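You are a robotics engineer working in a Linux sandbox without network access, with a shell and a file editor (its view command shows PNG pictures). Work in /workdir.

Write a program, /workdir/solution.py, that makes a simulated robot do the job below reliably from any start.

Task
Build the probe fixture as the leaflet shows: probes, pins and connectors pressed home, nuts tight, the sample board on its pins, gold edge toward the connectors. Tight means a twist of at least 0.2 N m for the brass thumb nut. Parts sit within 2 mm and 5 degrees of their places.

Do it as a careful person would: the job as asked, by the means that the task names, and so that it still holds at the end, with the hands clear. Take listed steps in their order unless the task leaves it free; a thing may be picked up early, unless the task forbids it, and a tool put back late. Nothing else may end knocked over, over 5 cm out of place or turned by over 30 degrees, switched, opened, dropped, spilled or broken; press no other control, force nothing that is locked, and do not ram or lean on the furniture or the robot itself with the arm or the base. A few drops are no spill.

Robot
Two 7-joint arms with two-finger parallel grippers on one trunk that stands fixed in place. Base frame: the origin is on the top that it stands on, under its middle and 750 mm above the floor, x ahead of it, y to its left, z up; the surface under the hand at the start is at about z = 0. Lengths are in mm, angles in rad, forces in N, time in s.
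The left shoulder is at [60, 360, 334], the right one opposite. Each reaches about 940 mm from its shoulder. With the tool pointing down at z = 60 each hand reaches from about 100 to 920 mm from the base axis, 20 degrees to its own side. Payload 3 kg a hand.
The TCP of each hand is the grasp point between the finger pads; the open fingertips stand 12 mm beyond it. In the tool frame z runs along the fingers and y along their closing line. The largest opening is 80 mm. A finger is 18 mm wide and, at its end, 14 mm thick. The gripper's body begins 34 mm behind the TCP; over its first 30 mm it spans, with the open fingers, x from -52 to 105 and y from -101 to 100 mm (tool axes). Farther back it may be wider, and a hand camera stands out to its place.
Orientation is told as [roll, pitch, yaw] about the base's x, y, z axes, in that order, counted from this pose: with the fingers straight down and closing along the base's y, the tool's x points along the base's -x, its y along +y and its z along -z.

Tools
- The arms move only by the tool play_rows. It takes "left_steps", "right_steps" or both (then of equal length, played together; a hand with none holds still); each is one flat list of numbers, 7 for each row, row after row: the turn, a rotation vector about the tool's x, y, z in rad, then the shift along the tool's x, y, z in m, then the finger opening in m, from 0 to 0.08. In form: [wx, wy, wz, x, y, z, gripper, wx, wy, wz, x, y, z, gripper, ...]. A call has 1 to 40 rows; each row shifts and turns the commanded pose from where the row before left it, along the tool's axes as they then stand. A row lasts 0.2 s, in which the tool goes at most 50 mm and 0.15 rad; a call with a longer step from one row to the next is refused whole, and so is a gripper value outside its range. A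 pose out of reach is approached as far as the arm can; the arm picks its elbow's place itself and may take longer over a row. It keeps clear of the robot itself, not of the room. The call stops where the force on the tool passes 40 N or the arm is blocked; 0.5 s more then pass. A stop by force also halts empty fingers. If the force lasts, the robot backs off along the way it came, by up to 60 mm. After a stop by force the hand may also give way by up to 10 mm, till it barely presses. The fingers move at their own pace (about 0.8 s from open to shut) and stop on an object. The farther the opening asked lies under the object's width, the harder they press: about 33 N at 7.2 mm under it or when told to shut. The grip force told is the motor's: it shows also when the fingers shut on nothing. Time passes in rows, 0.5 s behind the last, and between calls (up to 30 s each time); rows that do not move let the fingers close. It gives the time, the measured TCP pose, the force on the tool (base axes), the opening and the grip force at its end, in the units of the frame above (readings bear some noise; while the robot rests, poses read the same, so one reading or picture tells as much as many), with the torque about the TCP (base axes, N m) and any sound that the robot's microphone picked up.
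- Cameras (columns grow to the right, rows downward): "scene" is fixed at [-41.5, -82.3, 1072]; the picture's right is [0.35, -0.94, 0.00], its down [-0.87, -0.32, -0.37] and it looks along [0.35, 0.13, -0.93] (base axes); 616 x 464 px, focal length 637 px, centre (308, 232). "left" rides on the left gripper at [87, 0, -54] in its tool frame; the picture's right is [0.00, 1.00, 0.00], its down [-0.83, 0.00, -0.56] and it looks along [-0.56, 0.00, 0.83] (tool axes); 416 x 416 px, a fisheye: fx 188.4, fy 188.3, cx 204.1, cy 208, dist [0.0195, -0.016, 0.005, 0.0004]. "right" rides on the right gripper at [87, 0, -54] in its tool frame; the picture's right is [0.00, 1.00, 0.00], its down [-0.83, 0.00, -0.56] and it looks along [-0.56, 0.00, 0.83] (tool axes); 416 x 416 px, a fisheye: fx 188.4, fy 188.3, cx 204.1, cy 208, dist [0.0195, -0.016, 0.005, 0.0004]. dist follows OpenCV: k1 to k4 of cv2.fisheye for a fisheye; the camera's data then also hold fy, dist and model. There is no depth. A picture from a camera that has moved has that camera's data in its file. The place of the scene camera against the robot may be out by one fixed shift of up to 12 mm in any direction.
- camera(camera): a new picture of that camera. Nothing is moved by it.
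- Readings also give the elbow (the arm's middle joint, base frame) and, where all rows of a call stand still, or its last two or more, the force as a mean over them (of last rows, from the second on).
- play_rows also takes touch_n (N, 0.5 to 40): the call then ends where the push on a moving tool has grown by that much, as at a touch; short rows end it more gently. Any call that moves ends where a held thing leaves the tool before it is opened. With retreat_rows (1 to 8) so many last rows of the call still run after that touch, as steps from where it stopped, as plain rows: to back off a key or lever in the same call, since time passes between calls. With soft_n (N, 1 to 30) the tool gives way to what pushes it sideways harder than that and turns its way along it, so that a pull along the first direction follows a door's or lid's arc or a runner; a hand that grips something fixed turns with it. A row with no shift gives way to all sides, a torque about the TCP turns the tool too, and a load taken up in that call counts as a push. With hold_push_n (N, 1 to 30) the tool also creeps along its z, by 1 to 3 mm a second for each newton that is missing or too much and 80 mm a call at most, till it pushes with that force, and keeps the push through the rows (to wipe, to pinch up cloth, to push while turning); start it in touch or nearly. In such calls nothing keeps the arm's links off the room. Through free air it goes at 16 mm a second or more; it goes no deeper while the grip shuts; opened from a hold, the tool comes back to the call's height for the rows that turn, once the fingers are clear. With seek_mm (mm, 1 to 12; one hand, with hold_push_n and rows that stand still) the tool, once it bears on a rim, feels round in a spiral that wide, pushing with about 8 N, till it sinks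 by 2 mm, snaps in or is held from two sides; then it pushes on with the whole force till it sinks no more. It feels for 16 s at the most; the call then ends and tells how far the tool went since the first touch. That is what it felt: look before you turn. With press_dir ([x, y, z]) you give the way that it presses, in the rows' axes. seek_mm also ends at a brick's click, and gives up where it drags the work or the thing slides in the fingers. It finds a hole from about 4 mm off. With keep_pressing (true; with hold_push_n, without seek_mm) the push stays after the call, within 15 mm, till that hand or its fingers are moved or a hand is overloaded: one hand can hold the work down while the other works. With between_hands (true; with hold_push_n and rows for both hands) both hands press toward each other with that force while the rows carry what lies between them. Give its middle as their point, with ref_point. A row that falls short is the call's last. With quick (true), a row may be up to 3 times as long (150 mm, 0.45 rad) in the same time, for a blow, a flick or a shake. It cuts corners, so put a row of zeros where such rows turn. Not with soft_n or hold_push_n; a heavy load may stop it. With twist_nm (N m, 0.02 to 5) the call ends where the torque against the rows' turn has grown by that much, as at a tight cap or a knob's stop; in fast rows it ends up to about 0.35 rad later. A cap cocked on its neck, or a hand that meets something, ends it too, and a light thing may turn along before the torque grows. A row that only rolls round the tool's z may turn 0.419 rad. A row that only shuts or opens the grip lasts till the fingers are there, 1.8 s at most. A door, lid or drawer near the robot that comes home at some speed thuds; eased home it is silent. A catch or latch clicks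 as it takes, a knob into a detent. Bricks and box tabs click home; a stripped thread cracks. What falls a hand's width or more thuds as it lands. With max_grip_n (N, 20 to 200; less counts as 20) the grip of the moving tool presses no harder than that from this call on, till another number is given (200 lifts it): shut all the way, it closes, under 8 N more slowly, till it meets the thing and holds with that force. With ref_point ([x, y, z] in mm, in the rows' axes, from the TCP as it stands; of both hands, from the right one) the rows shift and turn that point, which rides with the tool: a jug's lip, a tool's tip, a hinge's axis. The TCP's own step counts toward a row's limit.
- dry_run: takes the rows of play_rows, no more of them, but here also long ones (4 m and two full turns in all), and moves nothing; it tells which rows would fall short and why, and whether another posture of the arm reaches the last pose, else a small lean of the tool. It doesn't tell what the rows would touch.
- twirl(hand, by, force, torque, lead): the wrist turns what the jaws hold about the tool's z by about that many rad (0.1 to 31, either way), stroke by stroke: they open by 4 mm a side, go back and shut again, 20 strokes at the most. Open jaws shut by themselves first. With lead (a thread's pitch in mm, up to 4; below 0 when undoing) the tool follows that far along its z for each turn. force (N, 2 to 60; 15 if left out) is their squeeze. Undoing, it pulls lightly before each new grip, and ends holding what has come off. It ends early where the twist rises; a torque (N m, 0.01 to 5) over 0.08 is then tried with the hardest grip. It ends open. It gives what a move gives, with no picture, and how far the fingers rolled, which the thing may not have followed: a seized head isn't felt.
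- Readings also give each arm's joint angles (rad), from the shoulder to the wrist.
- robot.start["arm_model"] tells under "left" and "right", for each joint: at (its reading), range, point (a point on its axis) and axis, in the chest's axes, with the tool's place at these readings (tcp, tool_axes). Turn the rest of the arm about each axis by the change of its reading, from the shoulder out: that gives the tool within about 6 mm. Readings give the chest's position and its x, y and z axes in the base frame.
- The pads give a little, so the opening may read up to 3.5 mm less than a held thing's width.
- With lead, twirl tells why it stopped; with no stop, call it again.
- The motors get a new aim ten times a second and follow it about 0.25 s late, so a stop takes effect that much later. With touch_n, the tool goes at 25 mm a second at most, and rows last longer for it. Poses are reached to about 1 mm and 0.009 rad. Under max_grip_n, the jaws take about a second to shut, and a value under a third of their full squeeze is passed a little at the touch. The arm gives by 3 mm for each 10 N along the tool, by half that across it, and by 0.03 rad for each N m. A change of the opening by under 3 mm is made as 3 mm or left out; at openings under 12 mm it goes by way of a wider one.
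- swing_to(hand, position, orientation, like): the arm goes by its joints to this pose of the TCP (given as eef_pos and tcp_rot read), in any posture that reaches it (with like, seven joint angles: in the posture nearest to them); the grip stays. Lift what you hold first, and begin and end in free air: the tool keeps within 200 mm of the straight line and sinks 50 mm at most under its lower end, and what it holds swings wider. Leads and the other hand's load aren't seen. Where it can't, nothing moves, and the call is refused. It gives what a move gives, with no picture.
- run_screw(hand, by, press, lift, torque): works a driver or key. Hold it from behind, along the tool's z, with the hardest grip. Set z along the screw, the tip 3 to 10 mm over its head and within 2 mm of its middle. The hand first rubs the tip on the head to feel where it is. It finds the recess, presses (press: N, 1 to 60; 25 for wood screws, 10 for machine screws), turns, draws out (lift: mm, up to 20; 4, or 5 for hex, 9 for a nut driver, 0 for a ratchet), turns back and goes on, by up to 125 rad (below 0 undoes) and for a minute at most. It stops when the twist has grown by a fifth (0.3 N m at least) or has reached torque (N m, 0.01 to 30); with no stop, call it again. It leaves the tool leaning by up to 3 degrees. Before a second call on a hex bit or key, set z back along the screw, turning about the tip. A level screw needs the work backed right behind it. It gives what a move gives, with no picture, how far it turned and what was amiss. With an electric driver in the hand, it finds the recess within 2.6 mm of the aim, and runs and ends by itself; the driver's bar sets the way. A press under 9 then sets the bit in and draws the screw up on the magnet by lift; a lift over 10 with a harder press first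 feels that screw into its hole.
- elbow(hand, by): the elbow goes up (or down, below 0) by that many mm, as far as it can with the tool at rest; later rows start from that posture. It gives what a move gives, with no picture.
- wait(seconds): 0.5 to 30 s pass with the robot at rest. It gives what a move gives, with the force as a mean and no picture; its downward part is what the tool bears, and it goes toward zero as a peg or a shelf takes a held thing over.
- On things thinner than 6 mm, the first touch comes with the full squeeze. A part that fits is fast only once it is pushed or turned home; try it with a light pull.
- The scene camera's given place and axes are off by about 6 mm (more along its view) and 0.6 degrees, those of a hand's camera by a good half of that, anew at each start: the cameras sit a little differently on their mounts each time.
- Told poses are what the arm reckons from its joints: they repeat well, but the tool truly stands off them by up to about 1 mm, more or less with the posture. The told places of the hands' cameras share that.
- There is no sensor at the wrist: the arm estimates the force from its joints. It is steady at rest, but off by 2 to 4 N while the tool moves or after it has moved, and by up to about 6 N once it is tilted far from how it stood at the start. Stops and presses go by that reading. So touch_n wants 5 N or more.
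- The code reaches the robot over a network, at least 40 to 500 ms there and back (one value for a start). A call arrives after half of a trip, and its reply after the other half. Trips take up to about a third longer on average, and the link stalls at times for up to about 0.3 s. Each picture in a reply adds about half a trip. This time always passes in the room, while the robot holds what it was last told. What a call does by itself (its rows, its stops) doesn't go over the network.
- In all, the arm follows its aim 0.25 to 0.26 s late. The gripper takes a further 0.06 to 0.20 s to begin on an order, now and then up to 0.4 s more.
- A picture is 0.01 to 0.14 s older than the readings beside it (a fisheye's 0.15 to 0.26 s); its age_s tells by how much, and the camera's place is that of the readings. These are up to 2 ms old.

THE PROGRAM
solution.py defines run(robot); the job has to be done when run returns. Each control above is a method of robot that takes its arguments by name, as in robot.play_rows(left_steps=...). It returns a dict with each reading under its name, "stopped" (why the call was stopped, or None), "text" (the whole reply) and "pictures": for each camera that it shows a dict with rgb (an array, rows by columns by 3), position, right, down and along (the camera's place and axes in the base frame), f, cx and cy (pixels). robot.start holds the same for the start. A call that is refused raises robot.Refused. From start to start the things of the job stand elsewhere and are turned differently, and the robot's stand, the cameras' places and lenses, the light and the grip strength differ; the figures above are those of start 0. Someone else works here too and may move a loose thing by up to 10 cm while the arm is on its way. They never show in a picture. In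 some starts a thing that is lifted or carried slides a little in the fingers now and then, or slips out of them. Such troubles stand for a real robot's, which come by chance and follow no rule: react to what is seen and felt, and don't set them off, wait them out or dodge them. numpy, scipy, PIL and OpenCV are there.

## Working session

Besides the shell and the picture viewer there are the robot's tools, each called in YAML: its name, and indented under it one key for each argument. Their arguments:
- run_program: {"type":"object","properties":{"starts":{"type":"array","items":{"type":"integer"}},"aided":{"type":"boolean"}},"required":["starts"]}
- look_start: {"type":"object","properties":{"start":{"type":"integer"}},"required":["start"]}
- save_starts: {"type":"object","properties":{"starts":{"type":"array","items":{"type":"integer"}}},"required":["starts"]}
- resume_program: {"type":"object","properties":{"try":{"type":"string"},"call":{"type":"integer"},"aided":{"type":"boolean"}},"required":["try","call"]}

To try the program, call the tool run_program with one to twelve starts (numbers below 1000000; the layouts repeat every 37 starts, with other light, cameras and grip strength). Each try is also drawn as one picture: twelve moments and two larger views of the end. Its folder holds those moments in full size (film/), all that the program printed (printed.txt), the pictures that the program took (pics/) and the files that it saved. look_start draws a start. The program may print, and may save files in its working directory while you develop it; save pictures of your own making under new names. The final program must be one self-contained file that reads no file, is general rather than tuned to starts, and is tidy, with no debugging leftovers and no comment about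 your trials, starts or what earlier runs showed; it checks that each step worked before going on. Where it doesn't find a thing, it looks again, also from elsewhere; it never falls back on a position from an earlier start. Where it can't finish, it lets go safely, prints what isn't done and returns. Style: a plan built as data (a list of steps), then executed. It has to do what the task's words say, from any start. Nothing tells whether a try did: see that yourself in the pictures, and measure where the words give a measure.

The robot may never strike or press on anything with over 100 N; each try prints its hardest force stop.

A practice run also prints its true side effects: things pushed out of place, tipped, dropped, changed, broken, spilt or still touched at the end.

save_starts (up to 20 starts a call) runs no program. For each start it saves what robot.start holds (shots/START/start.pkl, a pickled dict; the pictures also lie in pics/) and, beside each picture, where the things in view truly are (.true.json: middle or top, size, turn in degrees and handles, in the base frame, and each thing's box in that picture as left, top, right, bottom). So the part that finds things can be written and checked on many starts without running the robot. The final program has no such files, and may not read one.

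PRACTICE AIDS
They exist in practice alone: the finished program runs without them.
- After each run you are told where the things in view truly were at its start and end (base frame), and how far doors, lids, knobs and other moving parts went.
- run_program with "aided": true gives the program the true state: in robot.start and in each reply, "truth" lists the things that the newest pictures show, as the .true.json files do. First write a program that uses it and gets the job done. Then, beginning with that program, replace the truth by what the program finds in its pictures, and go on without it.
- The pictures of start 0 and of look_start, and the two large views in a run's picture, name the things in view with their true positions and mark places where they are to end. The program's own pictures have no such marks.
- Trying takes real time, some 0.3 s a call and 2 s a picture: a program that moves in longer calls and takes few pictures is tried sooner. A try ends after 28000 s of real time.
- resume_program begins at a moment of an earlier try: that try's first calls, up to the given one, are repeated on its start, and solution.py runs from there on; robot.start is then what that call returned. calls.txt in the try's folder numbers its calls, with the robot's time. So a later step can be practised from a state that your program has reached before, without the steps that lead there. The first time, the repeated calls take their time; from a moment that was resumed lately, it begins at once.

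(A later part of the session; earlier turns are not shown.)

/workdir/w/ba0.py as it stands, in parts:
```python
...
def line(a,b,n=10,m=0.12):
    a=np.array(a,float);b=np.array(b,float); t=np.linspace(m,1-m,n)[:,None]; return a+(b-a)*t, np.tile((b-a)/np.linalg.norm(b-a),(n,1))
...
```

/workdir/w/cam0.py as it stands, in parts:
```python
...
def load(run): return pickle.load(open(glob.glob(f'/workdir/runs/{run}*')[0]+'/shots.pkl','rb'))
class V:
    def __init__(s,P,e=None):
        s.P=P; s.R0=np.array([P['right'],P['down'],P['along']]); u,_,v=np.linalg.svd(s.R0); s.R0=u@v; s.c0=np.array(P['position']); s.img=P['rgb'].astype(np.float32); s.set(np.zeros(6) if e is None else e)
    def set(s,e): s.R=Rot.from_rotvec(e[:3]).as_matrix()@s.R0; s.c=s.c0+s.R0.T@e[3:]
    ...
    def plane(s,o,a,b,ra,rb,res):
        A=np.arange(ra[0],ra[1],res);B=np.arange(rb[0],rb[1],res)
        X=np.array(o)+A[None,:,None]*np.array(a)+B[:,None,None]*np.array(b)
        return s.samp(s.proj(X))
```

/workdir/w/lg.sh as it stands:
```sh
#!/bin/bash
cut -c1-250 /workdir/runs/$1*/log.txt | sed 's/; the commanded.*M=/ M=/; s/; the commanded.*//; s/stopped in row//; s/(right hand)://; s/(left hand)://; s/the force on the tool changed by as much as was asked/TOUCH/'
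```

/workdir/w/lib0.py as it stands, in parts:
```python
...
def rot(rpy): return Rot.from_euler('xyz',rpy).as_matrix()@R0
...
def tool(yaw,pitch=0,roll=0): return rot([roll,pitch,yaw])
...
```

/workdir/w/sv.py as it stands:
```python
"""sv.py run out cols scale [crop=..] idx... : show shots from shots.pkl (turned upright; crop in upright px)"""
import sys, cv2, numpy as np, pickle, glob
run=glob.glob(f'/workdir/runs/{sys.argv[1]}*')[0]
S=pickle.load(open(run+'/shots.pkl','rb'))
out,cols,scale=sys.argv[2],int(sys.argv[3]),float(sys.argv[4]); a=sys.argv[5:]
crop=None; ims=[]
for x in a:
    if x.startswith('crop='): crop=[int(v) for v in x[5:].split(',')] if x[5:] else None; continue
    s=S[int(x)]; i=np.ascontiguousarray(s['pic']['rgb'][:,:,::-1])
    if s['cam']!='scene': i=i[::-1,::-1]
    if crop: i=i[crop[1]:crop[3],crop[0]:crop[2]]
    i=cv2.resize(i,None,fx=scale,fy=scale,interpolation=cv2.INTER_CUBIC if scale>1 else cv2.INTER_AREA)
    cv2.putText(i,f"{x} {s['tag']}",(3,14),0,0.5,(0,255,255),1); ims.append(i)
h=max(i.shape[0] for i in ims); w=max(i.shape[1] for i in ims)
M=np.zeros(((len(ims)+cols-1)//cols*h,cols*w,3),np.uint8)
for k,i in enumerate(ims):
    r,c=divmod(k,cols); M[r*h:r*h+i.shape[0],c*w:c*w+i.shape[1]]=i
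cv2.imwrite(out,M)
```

```bash
cd /workdir && w/lg.sh 014 | grep -v '^cam' | cut -c1-200; python3 w/sv.py 014 w/m.png 4 1.2 0 1 2 4 5 6 8 9 11 13 14 15
```

```text
go [533.2  86.3 340. ] t=1.1 p=[532.8,85.6,339.8] r=[0.0,-0.002,0.0] F=[-0.5,0.5,1.1] o=79.9 g=0.0 
go [ 412.1 -348.6  340. ] t=2.5 p=[411.8,-348.2,340.6] r=[0.0,-0.004,0.0] F=[-1.2,1.5,1.2] o=79.9 g=0.0 
go [380. 330. 340.] t=5.6 p=[381.6,330.2,341.0] r=[0.0,0.0,0.0] F=[-0.3,0.4,1.2] o=79.9 g=0.0 
go [380. 220. 340.] t=9.3 p=[380.9,219.7,340.3] r=[0.002,-0.901,-1.571] F=[-3.9,0.6,-0.1] o=79.9 g=0.1 
go [380.   0. 250.] t=12.4 p=[379.2,-0.4,249.9] r=[-0.002,0.0,0.0] F=[-0.8,2.1,-1.2] o=79.9 g=0.1 
go [380.   0. 250.] t=16.8 p=[379.5,-0.1,249.4] r=[0.004,0.003,1.567] F=[0.1,1.2,-1.2] o=79.9 g=0.1 
go [360. 200. 350.] t=19.9 p=[360.1,200.7,351.0] r=[-0.007,-0.783,-1.563] F=[-1.9,0.2,0.1] o=32.3 g=0.1 
go [ 387.  -252.5  152.5] t=22.2 p=[387.1,-253.1,151.6] r=[0.0,-0.005,1.574] F=[1.1,2.0,-1.2] o=32.3 g=0.1 
go [ 387.  -252.5   47.5] t=23.7 p=[387.2,-252.8,47.5] r=[0.0,-0.002,1.572] F=[-1.0,0.9,0.2] o=32.3 g=0.0 
go [ 387.  -252.5   12.5] t=26.9 p=[387.1,-252.8,12.5] r=[0.0,-0.002,1.572] F=[-0.3,1.4,0.1] o=32.3 g=0.0 
grip 0 t=28.8 p=[387.0,-252.8,12.4] r=[0.0,-0.002,1.572] F=[-0.9,1.6,-0.5] o=16.2 g=28.1 
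go [ 387.  -252.5   42.5] t=30.4 p=[386.7,-253.2,42.1] r=[0.0,-0.002,1.572] F=[0.9,2.1,-2.4] o=15.8 g=28.1 
go [ 387.  -252.6  192.4] t=32.1 p=[386.2,-253.1,192.5] r=[0.0,-0.002,1.572] F=[-1.1,0.6,-0.8] o=15.8 g=28.0 
go [360.   0. 250.] t=35.0 p=[359.7,0.1,249.8] r=[0.002,-0.787,1.574] F=[-1.2,0.6,-1.1] o=15.8 g=28.0 
go [360.   75.3 320.4] t=41.1 p=[359.9,76.0,320.3] r=[-0.002,-0.789,-1.569] F=[-2.8,0.3,0.4] o=32.3 g=0.1 
go [360.   54.1 299.1] t=43.3 p=[359.4,54.7,299.4] r=[-0.002,-0.789,-1.567] F=[-2.8,1.4,0.2] o=32.3 g=0.1 
go [360.  40. 285.] t=45.2 p=[359.9,40.8,284.6] r=[-0.002,-0.789,-1.569] F=[-1.5,1.4,0.3] o=32.3 g=0.0 
go [360.   29.3 274.4] t=49.0 p=[359.1,30.2,274.0] r=[-0.002,-0.789,-1.567] F=[-2.5,0.7,0.5] o=32.3 g=0.1 
go [360.   18.7 263.8] t=50.7 p=[359.6,19.4,263.7] r=[-0.002,-0.789,-1.567] F=[-2.5,-0.7,0.4] o=32.3 g=0.1 
grip 0 t=54.0 p=[359.7,19.2,263.6] r=[-0.008,-0.78,-1.562] F=[-1.5,-0.4,0.1] o=16.2 g=27.5 
grip 30 t=56.2 p=[359.6,-0.3,249.7] r=[0.0,-0.785,1.575] F=[-1.6,2.7,-0.1] o=30.0 g=0.1 
go [360.  -35.3 285.3] t=58.1 p=[359.8,-35.8,285.1] r=[0.0,-0.787,1.574] F=[-1.4,2.3,-0.2] o=30.0 g=0.1 
go [ 380. -350.  300.] t=63.1 p=[378.6,-349.9,300.2] r=[-0.003,0.002,-0.005] F=[-0.5,1.7,-1.4] o=79.9 g=0.0 
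go [373.  29. 200.] t=65.6 p=[372.8,29.8,199.5] r=[0.004,0.003,-0.902] F=[0.4,-0.4,-0.3] o=16.2 g=27.5 
go [373.  29. 115.] t=66.9 p=[373.0,29.5,114.6] r=[0.003,0.0,-0.903] F=[-0.4,0.3,0.6] o=16.2 g=28.1 
go [373.  29.  67.] t=70.5 p=[372.8,29.2,66.5] r=[0.003,0.002,-0.903] F=[-0.1,-0.8,0.8] o=16.2 g=27.8 
grip 26 t=72.5 p=[372.6,29.3,66.6] r=[0.003,0.002,-0.904] F=[0.0,-0.7,0.8] o=26.1 g=0.0 
go [373.  29. 127.] t=74.0 p=[372.5,29.6,126.2] r=[0.003,0.002,-0.904] F=[-0.1,-0.2,-0.5] o=26.1 g=0.0 
```

View /workdir/w/m.png

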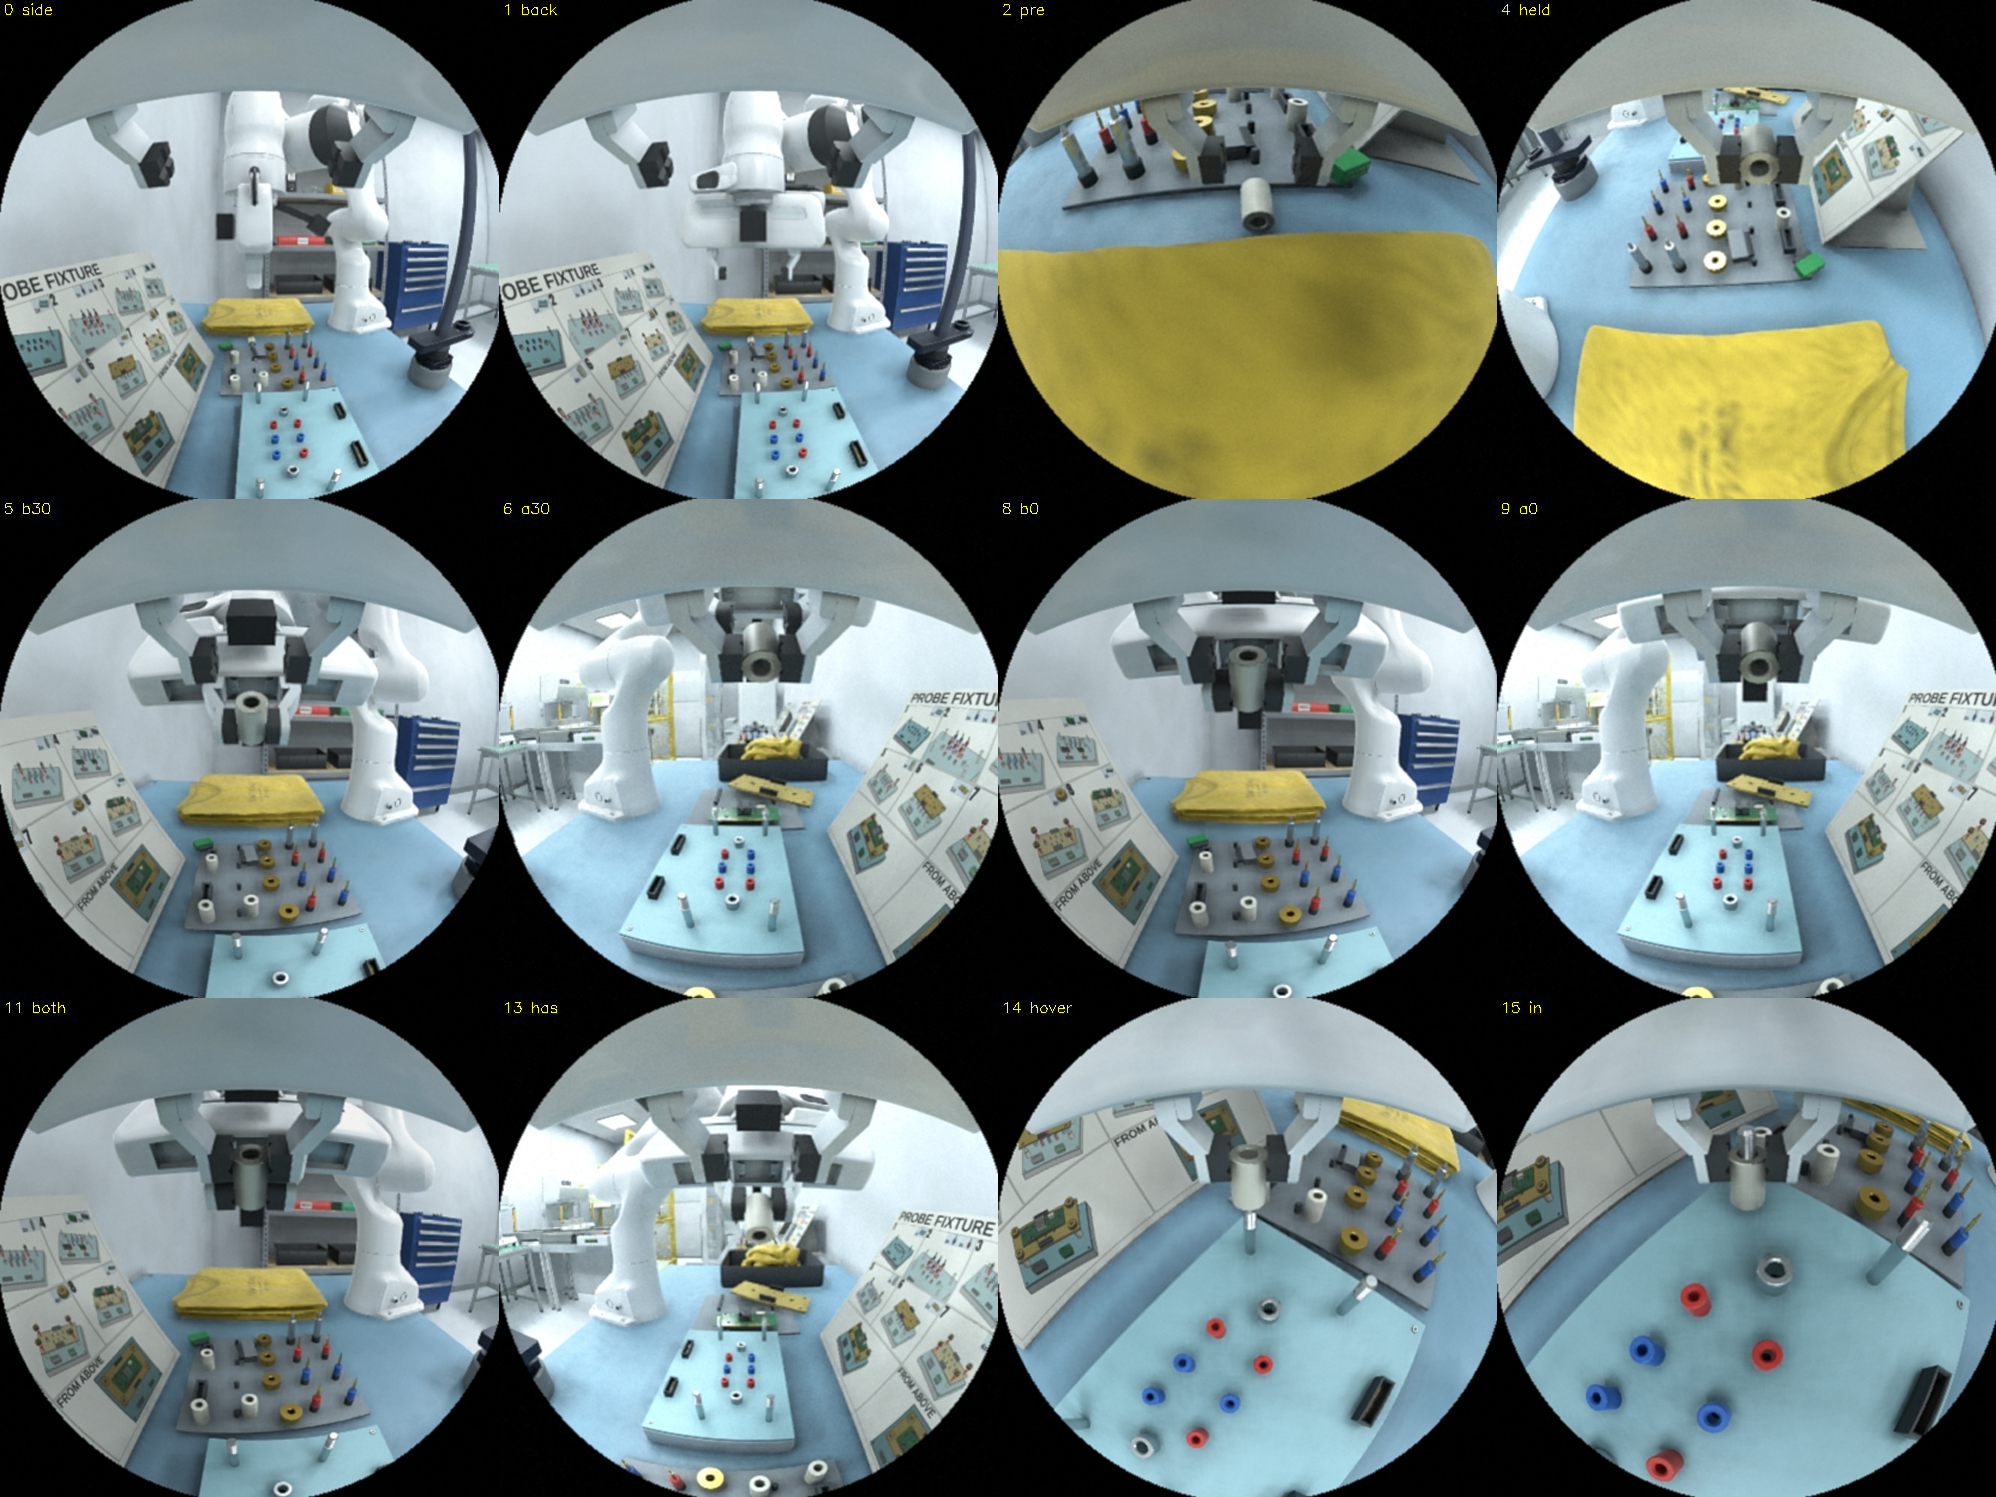

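```bash
cd /workdir
python3 - <<'E'
import sys; sys.path.insert(0,'w')
from cam0 import *
S=load('014'); o=[]
for i,y in((0,0),(1,0),(1,40)):
    v=V(S[i]['pic']); im=v.plane([379.5,y,250],[1,0,0],[0,0,-1],(-160,160),(-280,30),.5).clip(0,255).astype(np.uint8)[:,:,::-1].copy()
    for a in range(-150,160,25): cv2.line(im,((a+160)*2,0),((a+160)*2,620),(0,0,255) if a%50==0 else (0,160,255),1); cv2.putText(im,str(a),((a+160)*2,12),0,.35,(255,0,0))
    for a in range(0,280,25): cv2.line(im,(0,(280-a)*2),(640,(280-a)*2),(0,0,255) if a%50==0 else (0,160,255),1); cv2.putText(im,str(a),(0,(280-a)*2),0,.4,(255,0,0))
    o.append(im)
cv2.imwrite('w/m.png',np.hstack(o)); print(S[0]['pic']['position'])
E
```

```text
[380.6 315.7 305.3]
```

View /workdir/w/m.png

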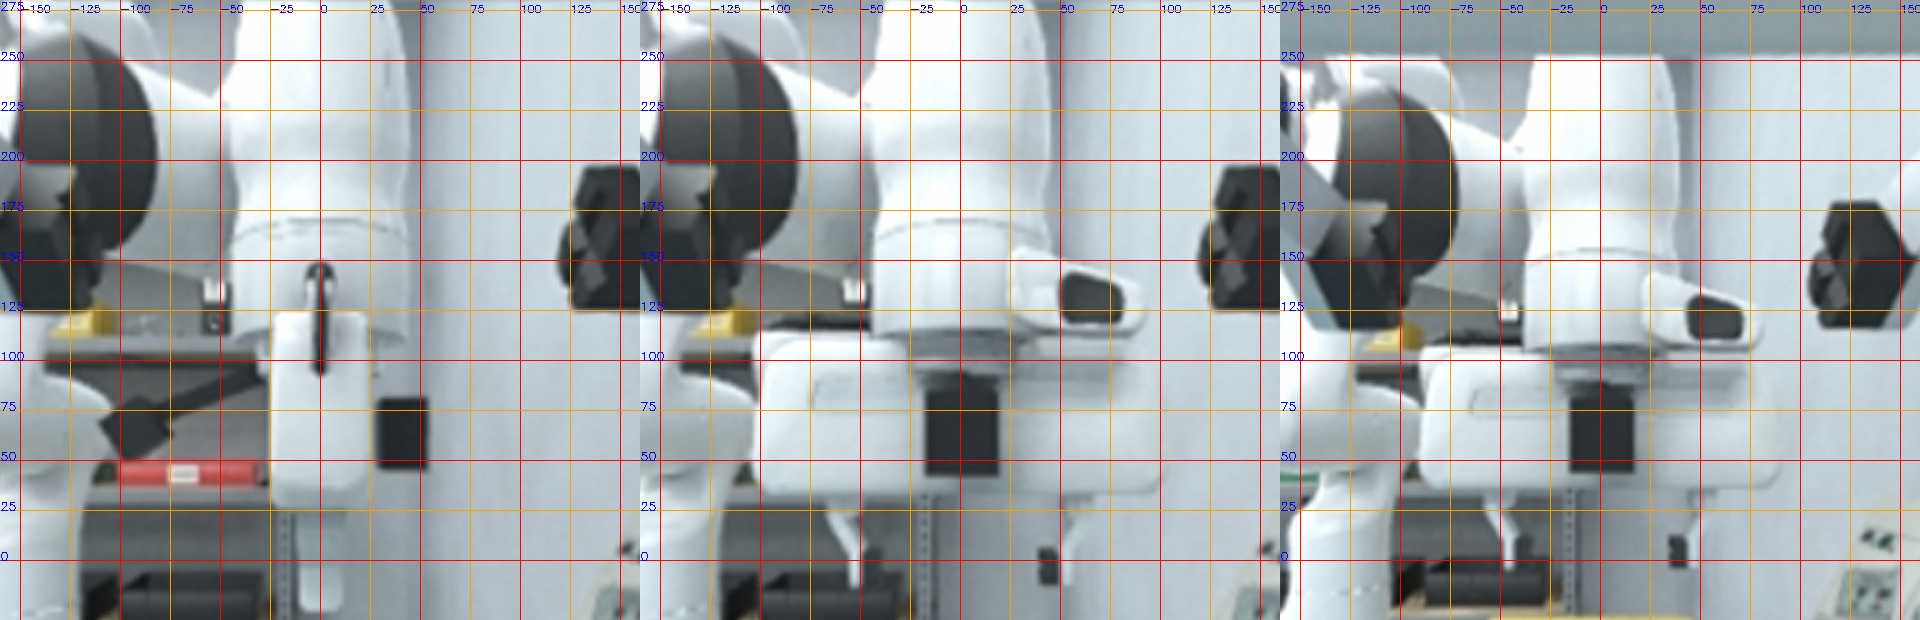

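```bash
cd /workdir
mkdir -p w/src && python3 - <<'E'
import sys; sys.path.insert(0,'w')
from cam0 import *
from lib0 import rot
for k in (1,9,20,26,28):
    S=pickle.load(open(f'runs/013_start{k}/shots.pkl','rb'))
    for h in('right','left'):
        a=[];b=[]
        for s in S:
            if s['cam']!=h: continue
            R=rot(s['read'][h+'_tcp_rot']); P=s['pic']
            a.append(np.array(P['position'])-s['read'][h+'_eef_pos']-R@[86.55,0,-53.35])
            b.append(Rot.from_matrix(np.array([P['right'],P['down'],P['along']])@R@np.array([[0,1,0],[-.8271,0,-.562],[-.562,0,.8271]]).T).as_rotvec()*1000)
        print(k,h,np.mean(a,0).round(2),np.std(a,0).round(2),np.mean(b,0).round(1),np.std(b,0).round(1))
print({k:v for k,v in P.items() if k!='rgb'})
E
python3 w/sv.py 007 w/m.png 4 4 crop=150,70,270,200 0 1 6 7 12 13 15 16;python3 w/sv.py 013_start9 w/m2.png 2 4 crop=180,130,400,280 8 crop=130,130,280,300 15
```

```text
1 right [-0.89  0.   -0.01] [0.21 0.21 0.13] [-0.5 -0.1 -1.8] [0.8 0.6 0.6]
1 left [ 0.02 -0.11 -0.2 ] [0.17 0.2  0.18] [ 0.2  0.4 -1.6] [0.7 1.3 0.5]
9 right [-0.54  0.99 -0.03] [0.28 0.19 0.28] [ 0.5 -0.8 -1.1] [0.9 0.6 0.8]
9 left [-0.17 -0.03 -0.48] [0.31 0.31 0.14] [ 1.2  0.  -0.2] [0.6 0.8 0.6]
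20 right [ 0.78 -0.25 -0.04] [0.14 0.18 0.15] [ 0.2  0.1 -1. ] [0.6 0.5 0.9]
20 left [-0.06  0.19 -0.3 ] [0.11 0.08 0.25] [ 0.4 -0.2 -1.4] [0.7 0.5 0.5]
26 right [-0.78  0.14  0.06] [0.17 0.13 0.1 ] [1.4 0.2 0.1] [0.7 1.  0.5]
26 left [-0.2  -0.05 -0.26] [0.18 0.24 0.11] [ 1.7  0.8 -0.1] [0.9 0.4 0.7]
28 right [ 0.08 -1.24  0.04] [0.13 0.16 0.11] [-0.5 -0.5 -0.4] [0.7 0.5 0.8]
28 left [ 0.26  0.04 -0.21] [0.21 0.2  0.15] [ 0.1 -0.4  0.2] [0.8 0.8 0.7]
{'position': array([331.8, 483.3, 189.9]), 'right': array([-0.e+00,  1.e+00,  4.e-04]), 'down': array([ 9.215e-01, -1.000e-04,  3.883e-01]), 'along': array([ 3.883e-01,  4.000e-04, -9.215e-01]), 'f': 188.4, 'cx': 204.1, 'cy': 208.0, 'fy': 188.3, 'dist': array([ 0.0195, -0.016 ,  0.005 ,  0.0004]), 'model': 'fisheye', 'age_s': 0.233}
```

View /workdir/w/m.png

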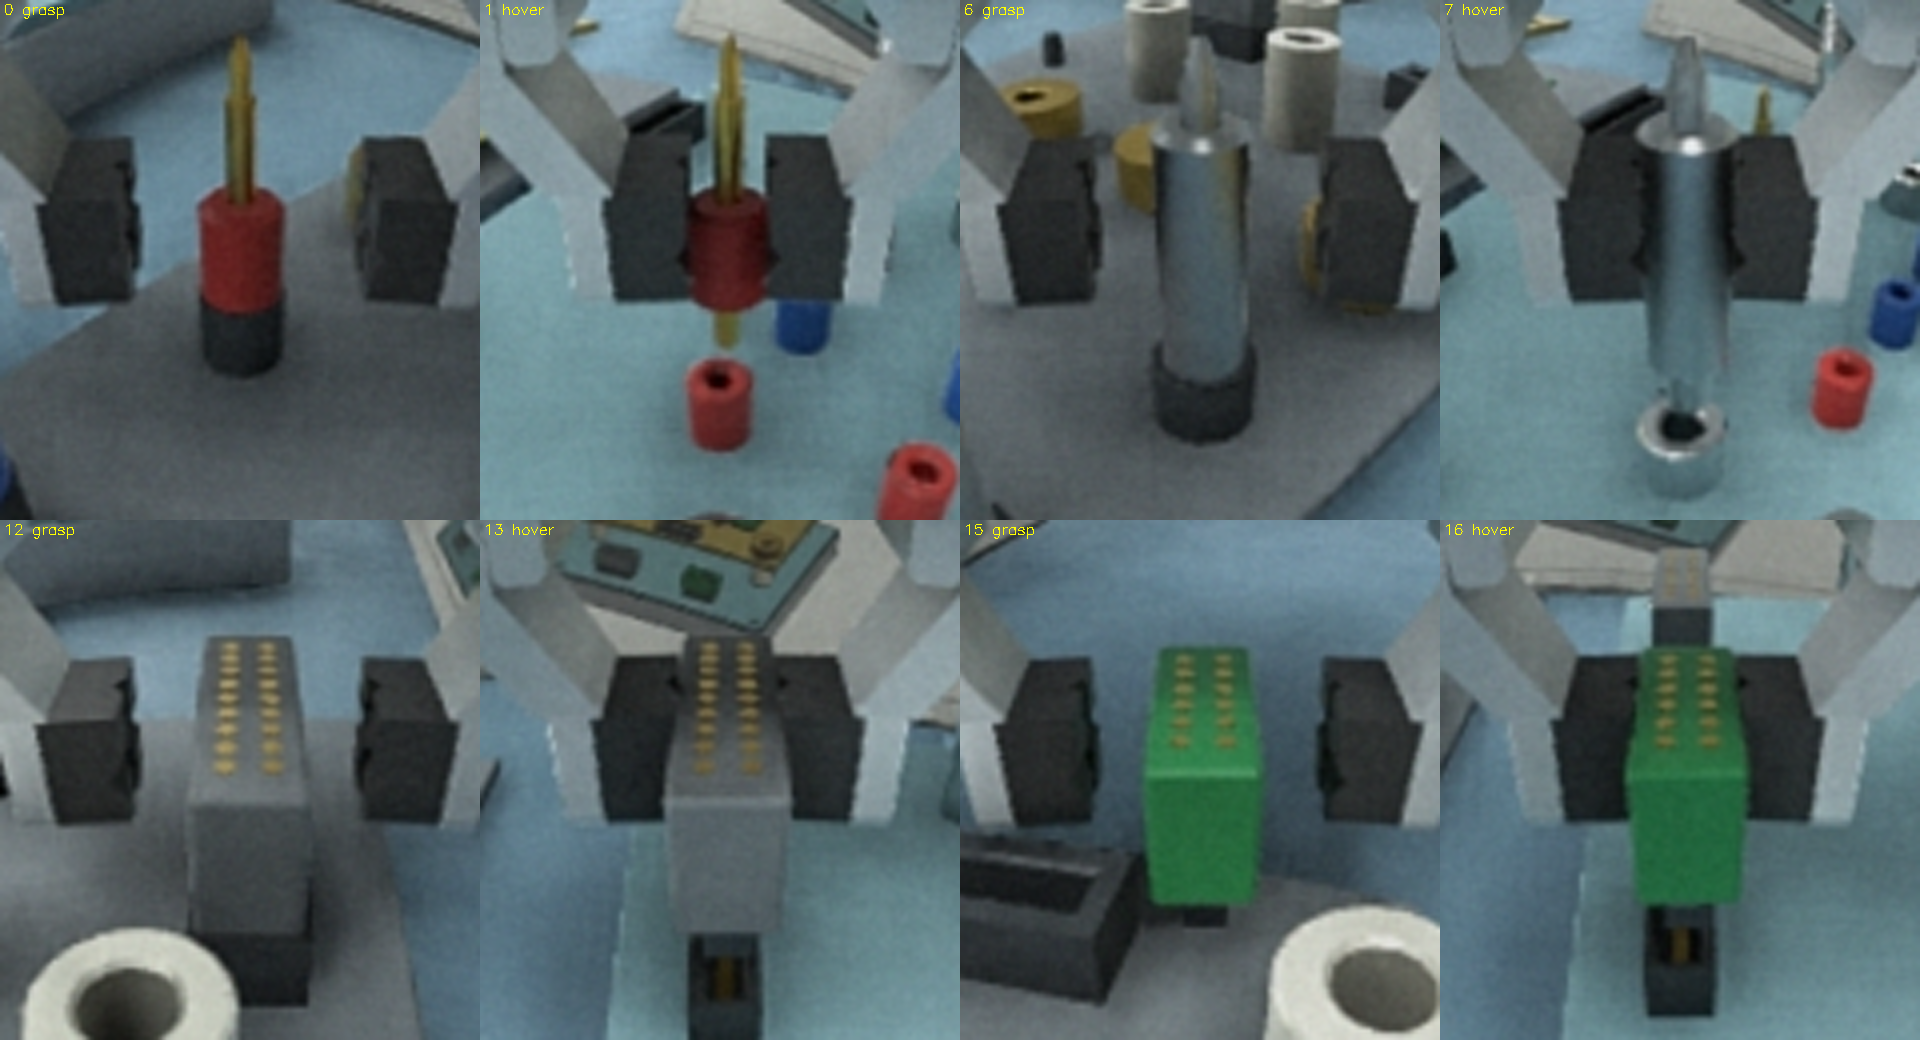

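View /workdir/w/m2.png

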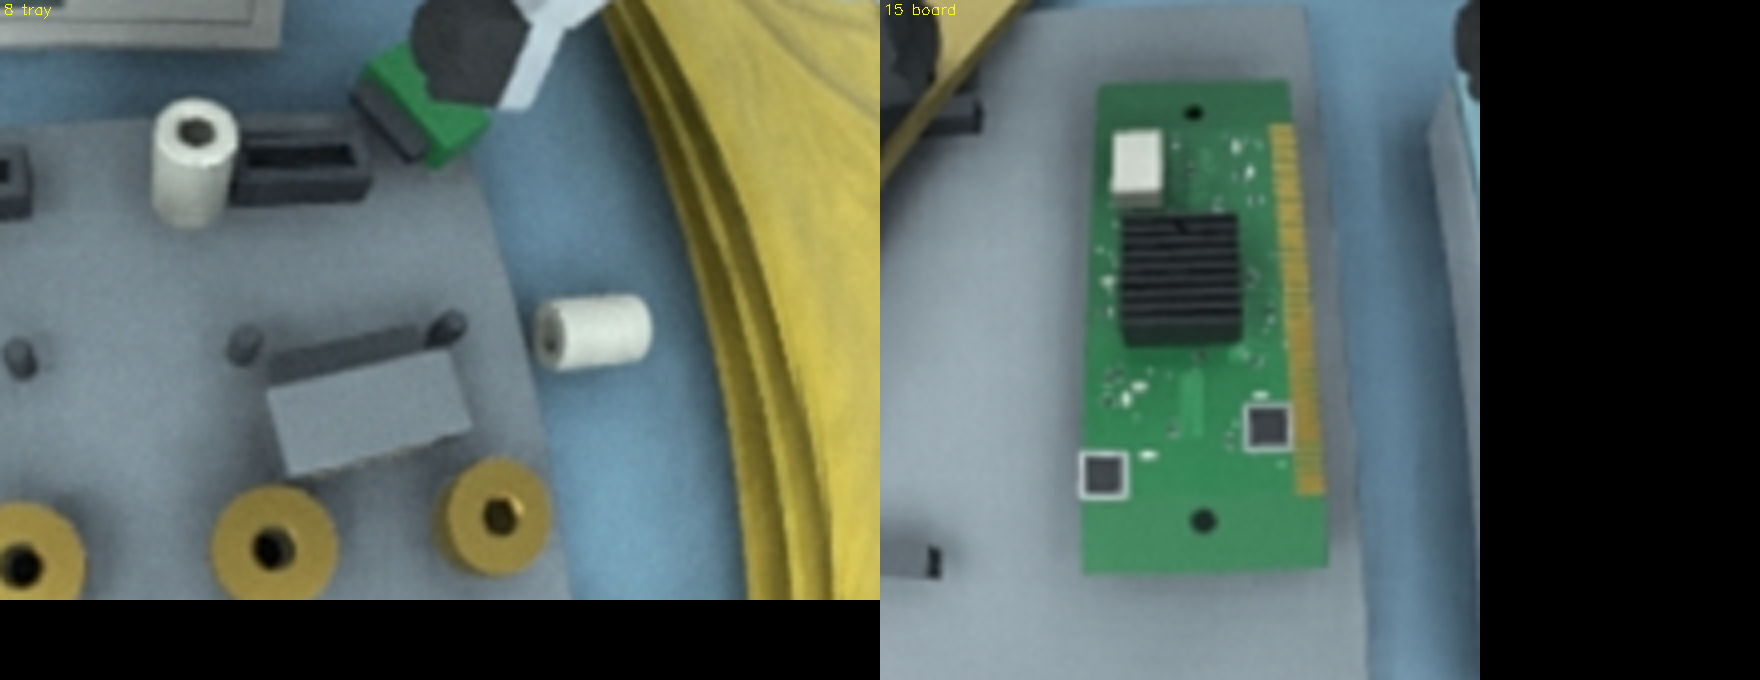

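```bash
cd /workdir; ls; ls w w/src runs
```

```text
pics
runs
shots
solution.py
start0
w
runs:
002_start1
004_start0
005_start0
006_start0
007_start0
008_start0
009_start0
010_start0
011_start0
012_start0
013_start1
013_start12
013_start17
013_start2
013_start20
013_start24
013_start26
013_start28
013_start3
013_start6
013_start8
013_start9
014_start9

w:
__pycache__
arm1.py
ba0.py
cam0.py
lg.sh
lib0.py
m.png
m2.png
m3.png
mont.py
p0.pkl
src
sv.py
t1.py
t2.py
t3.py
t4.py
t5.py
t6.py
t7.py
tab.py
v.py

w/src:
```

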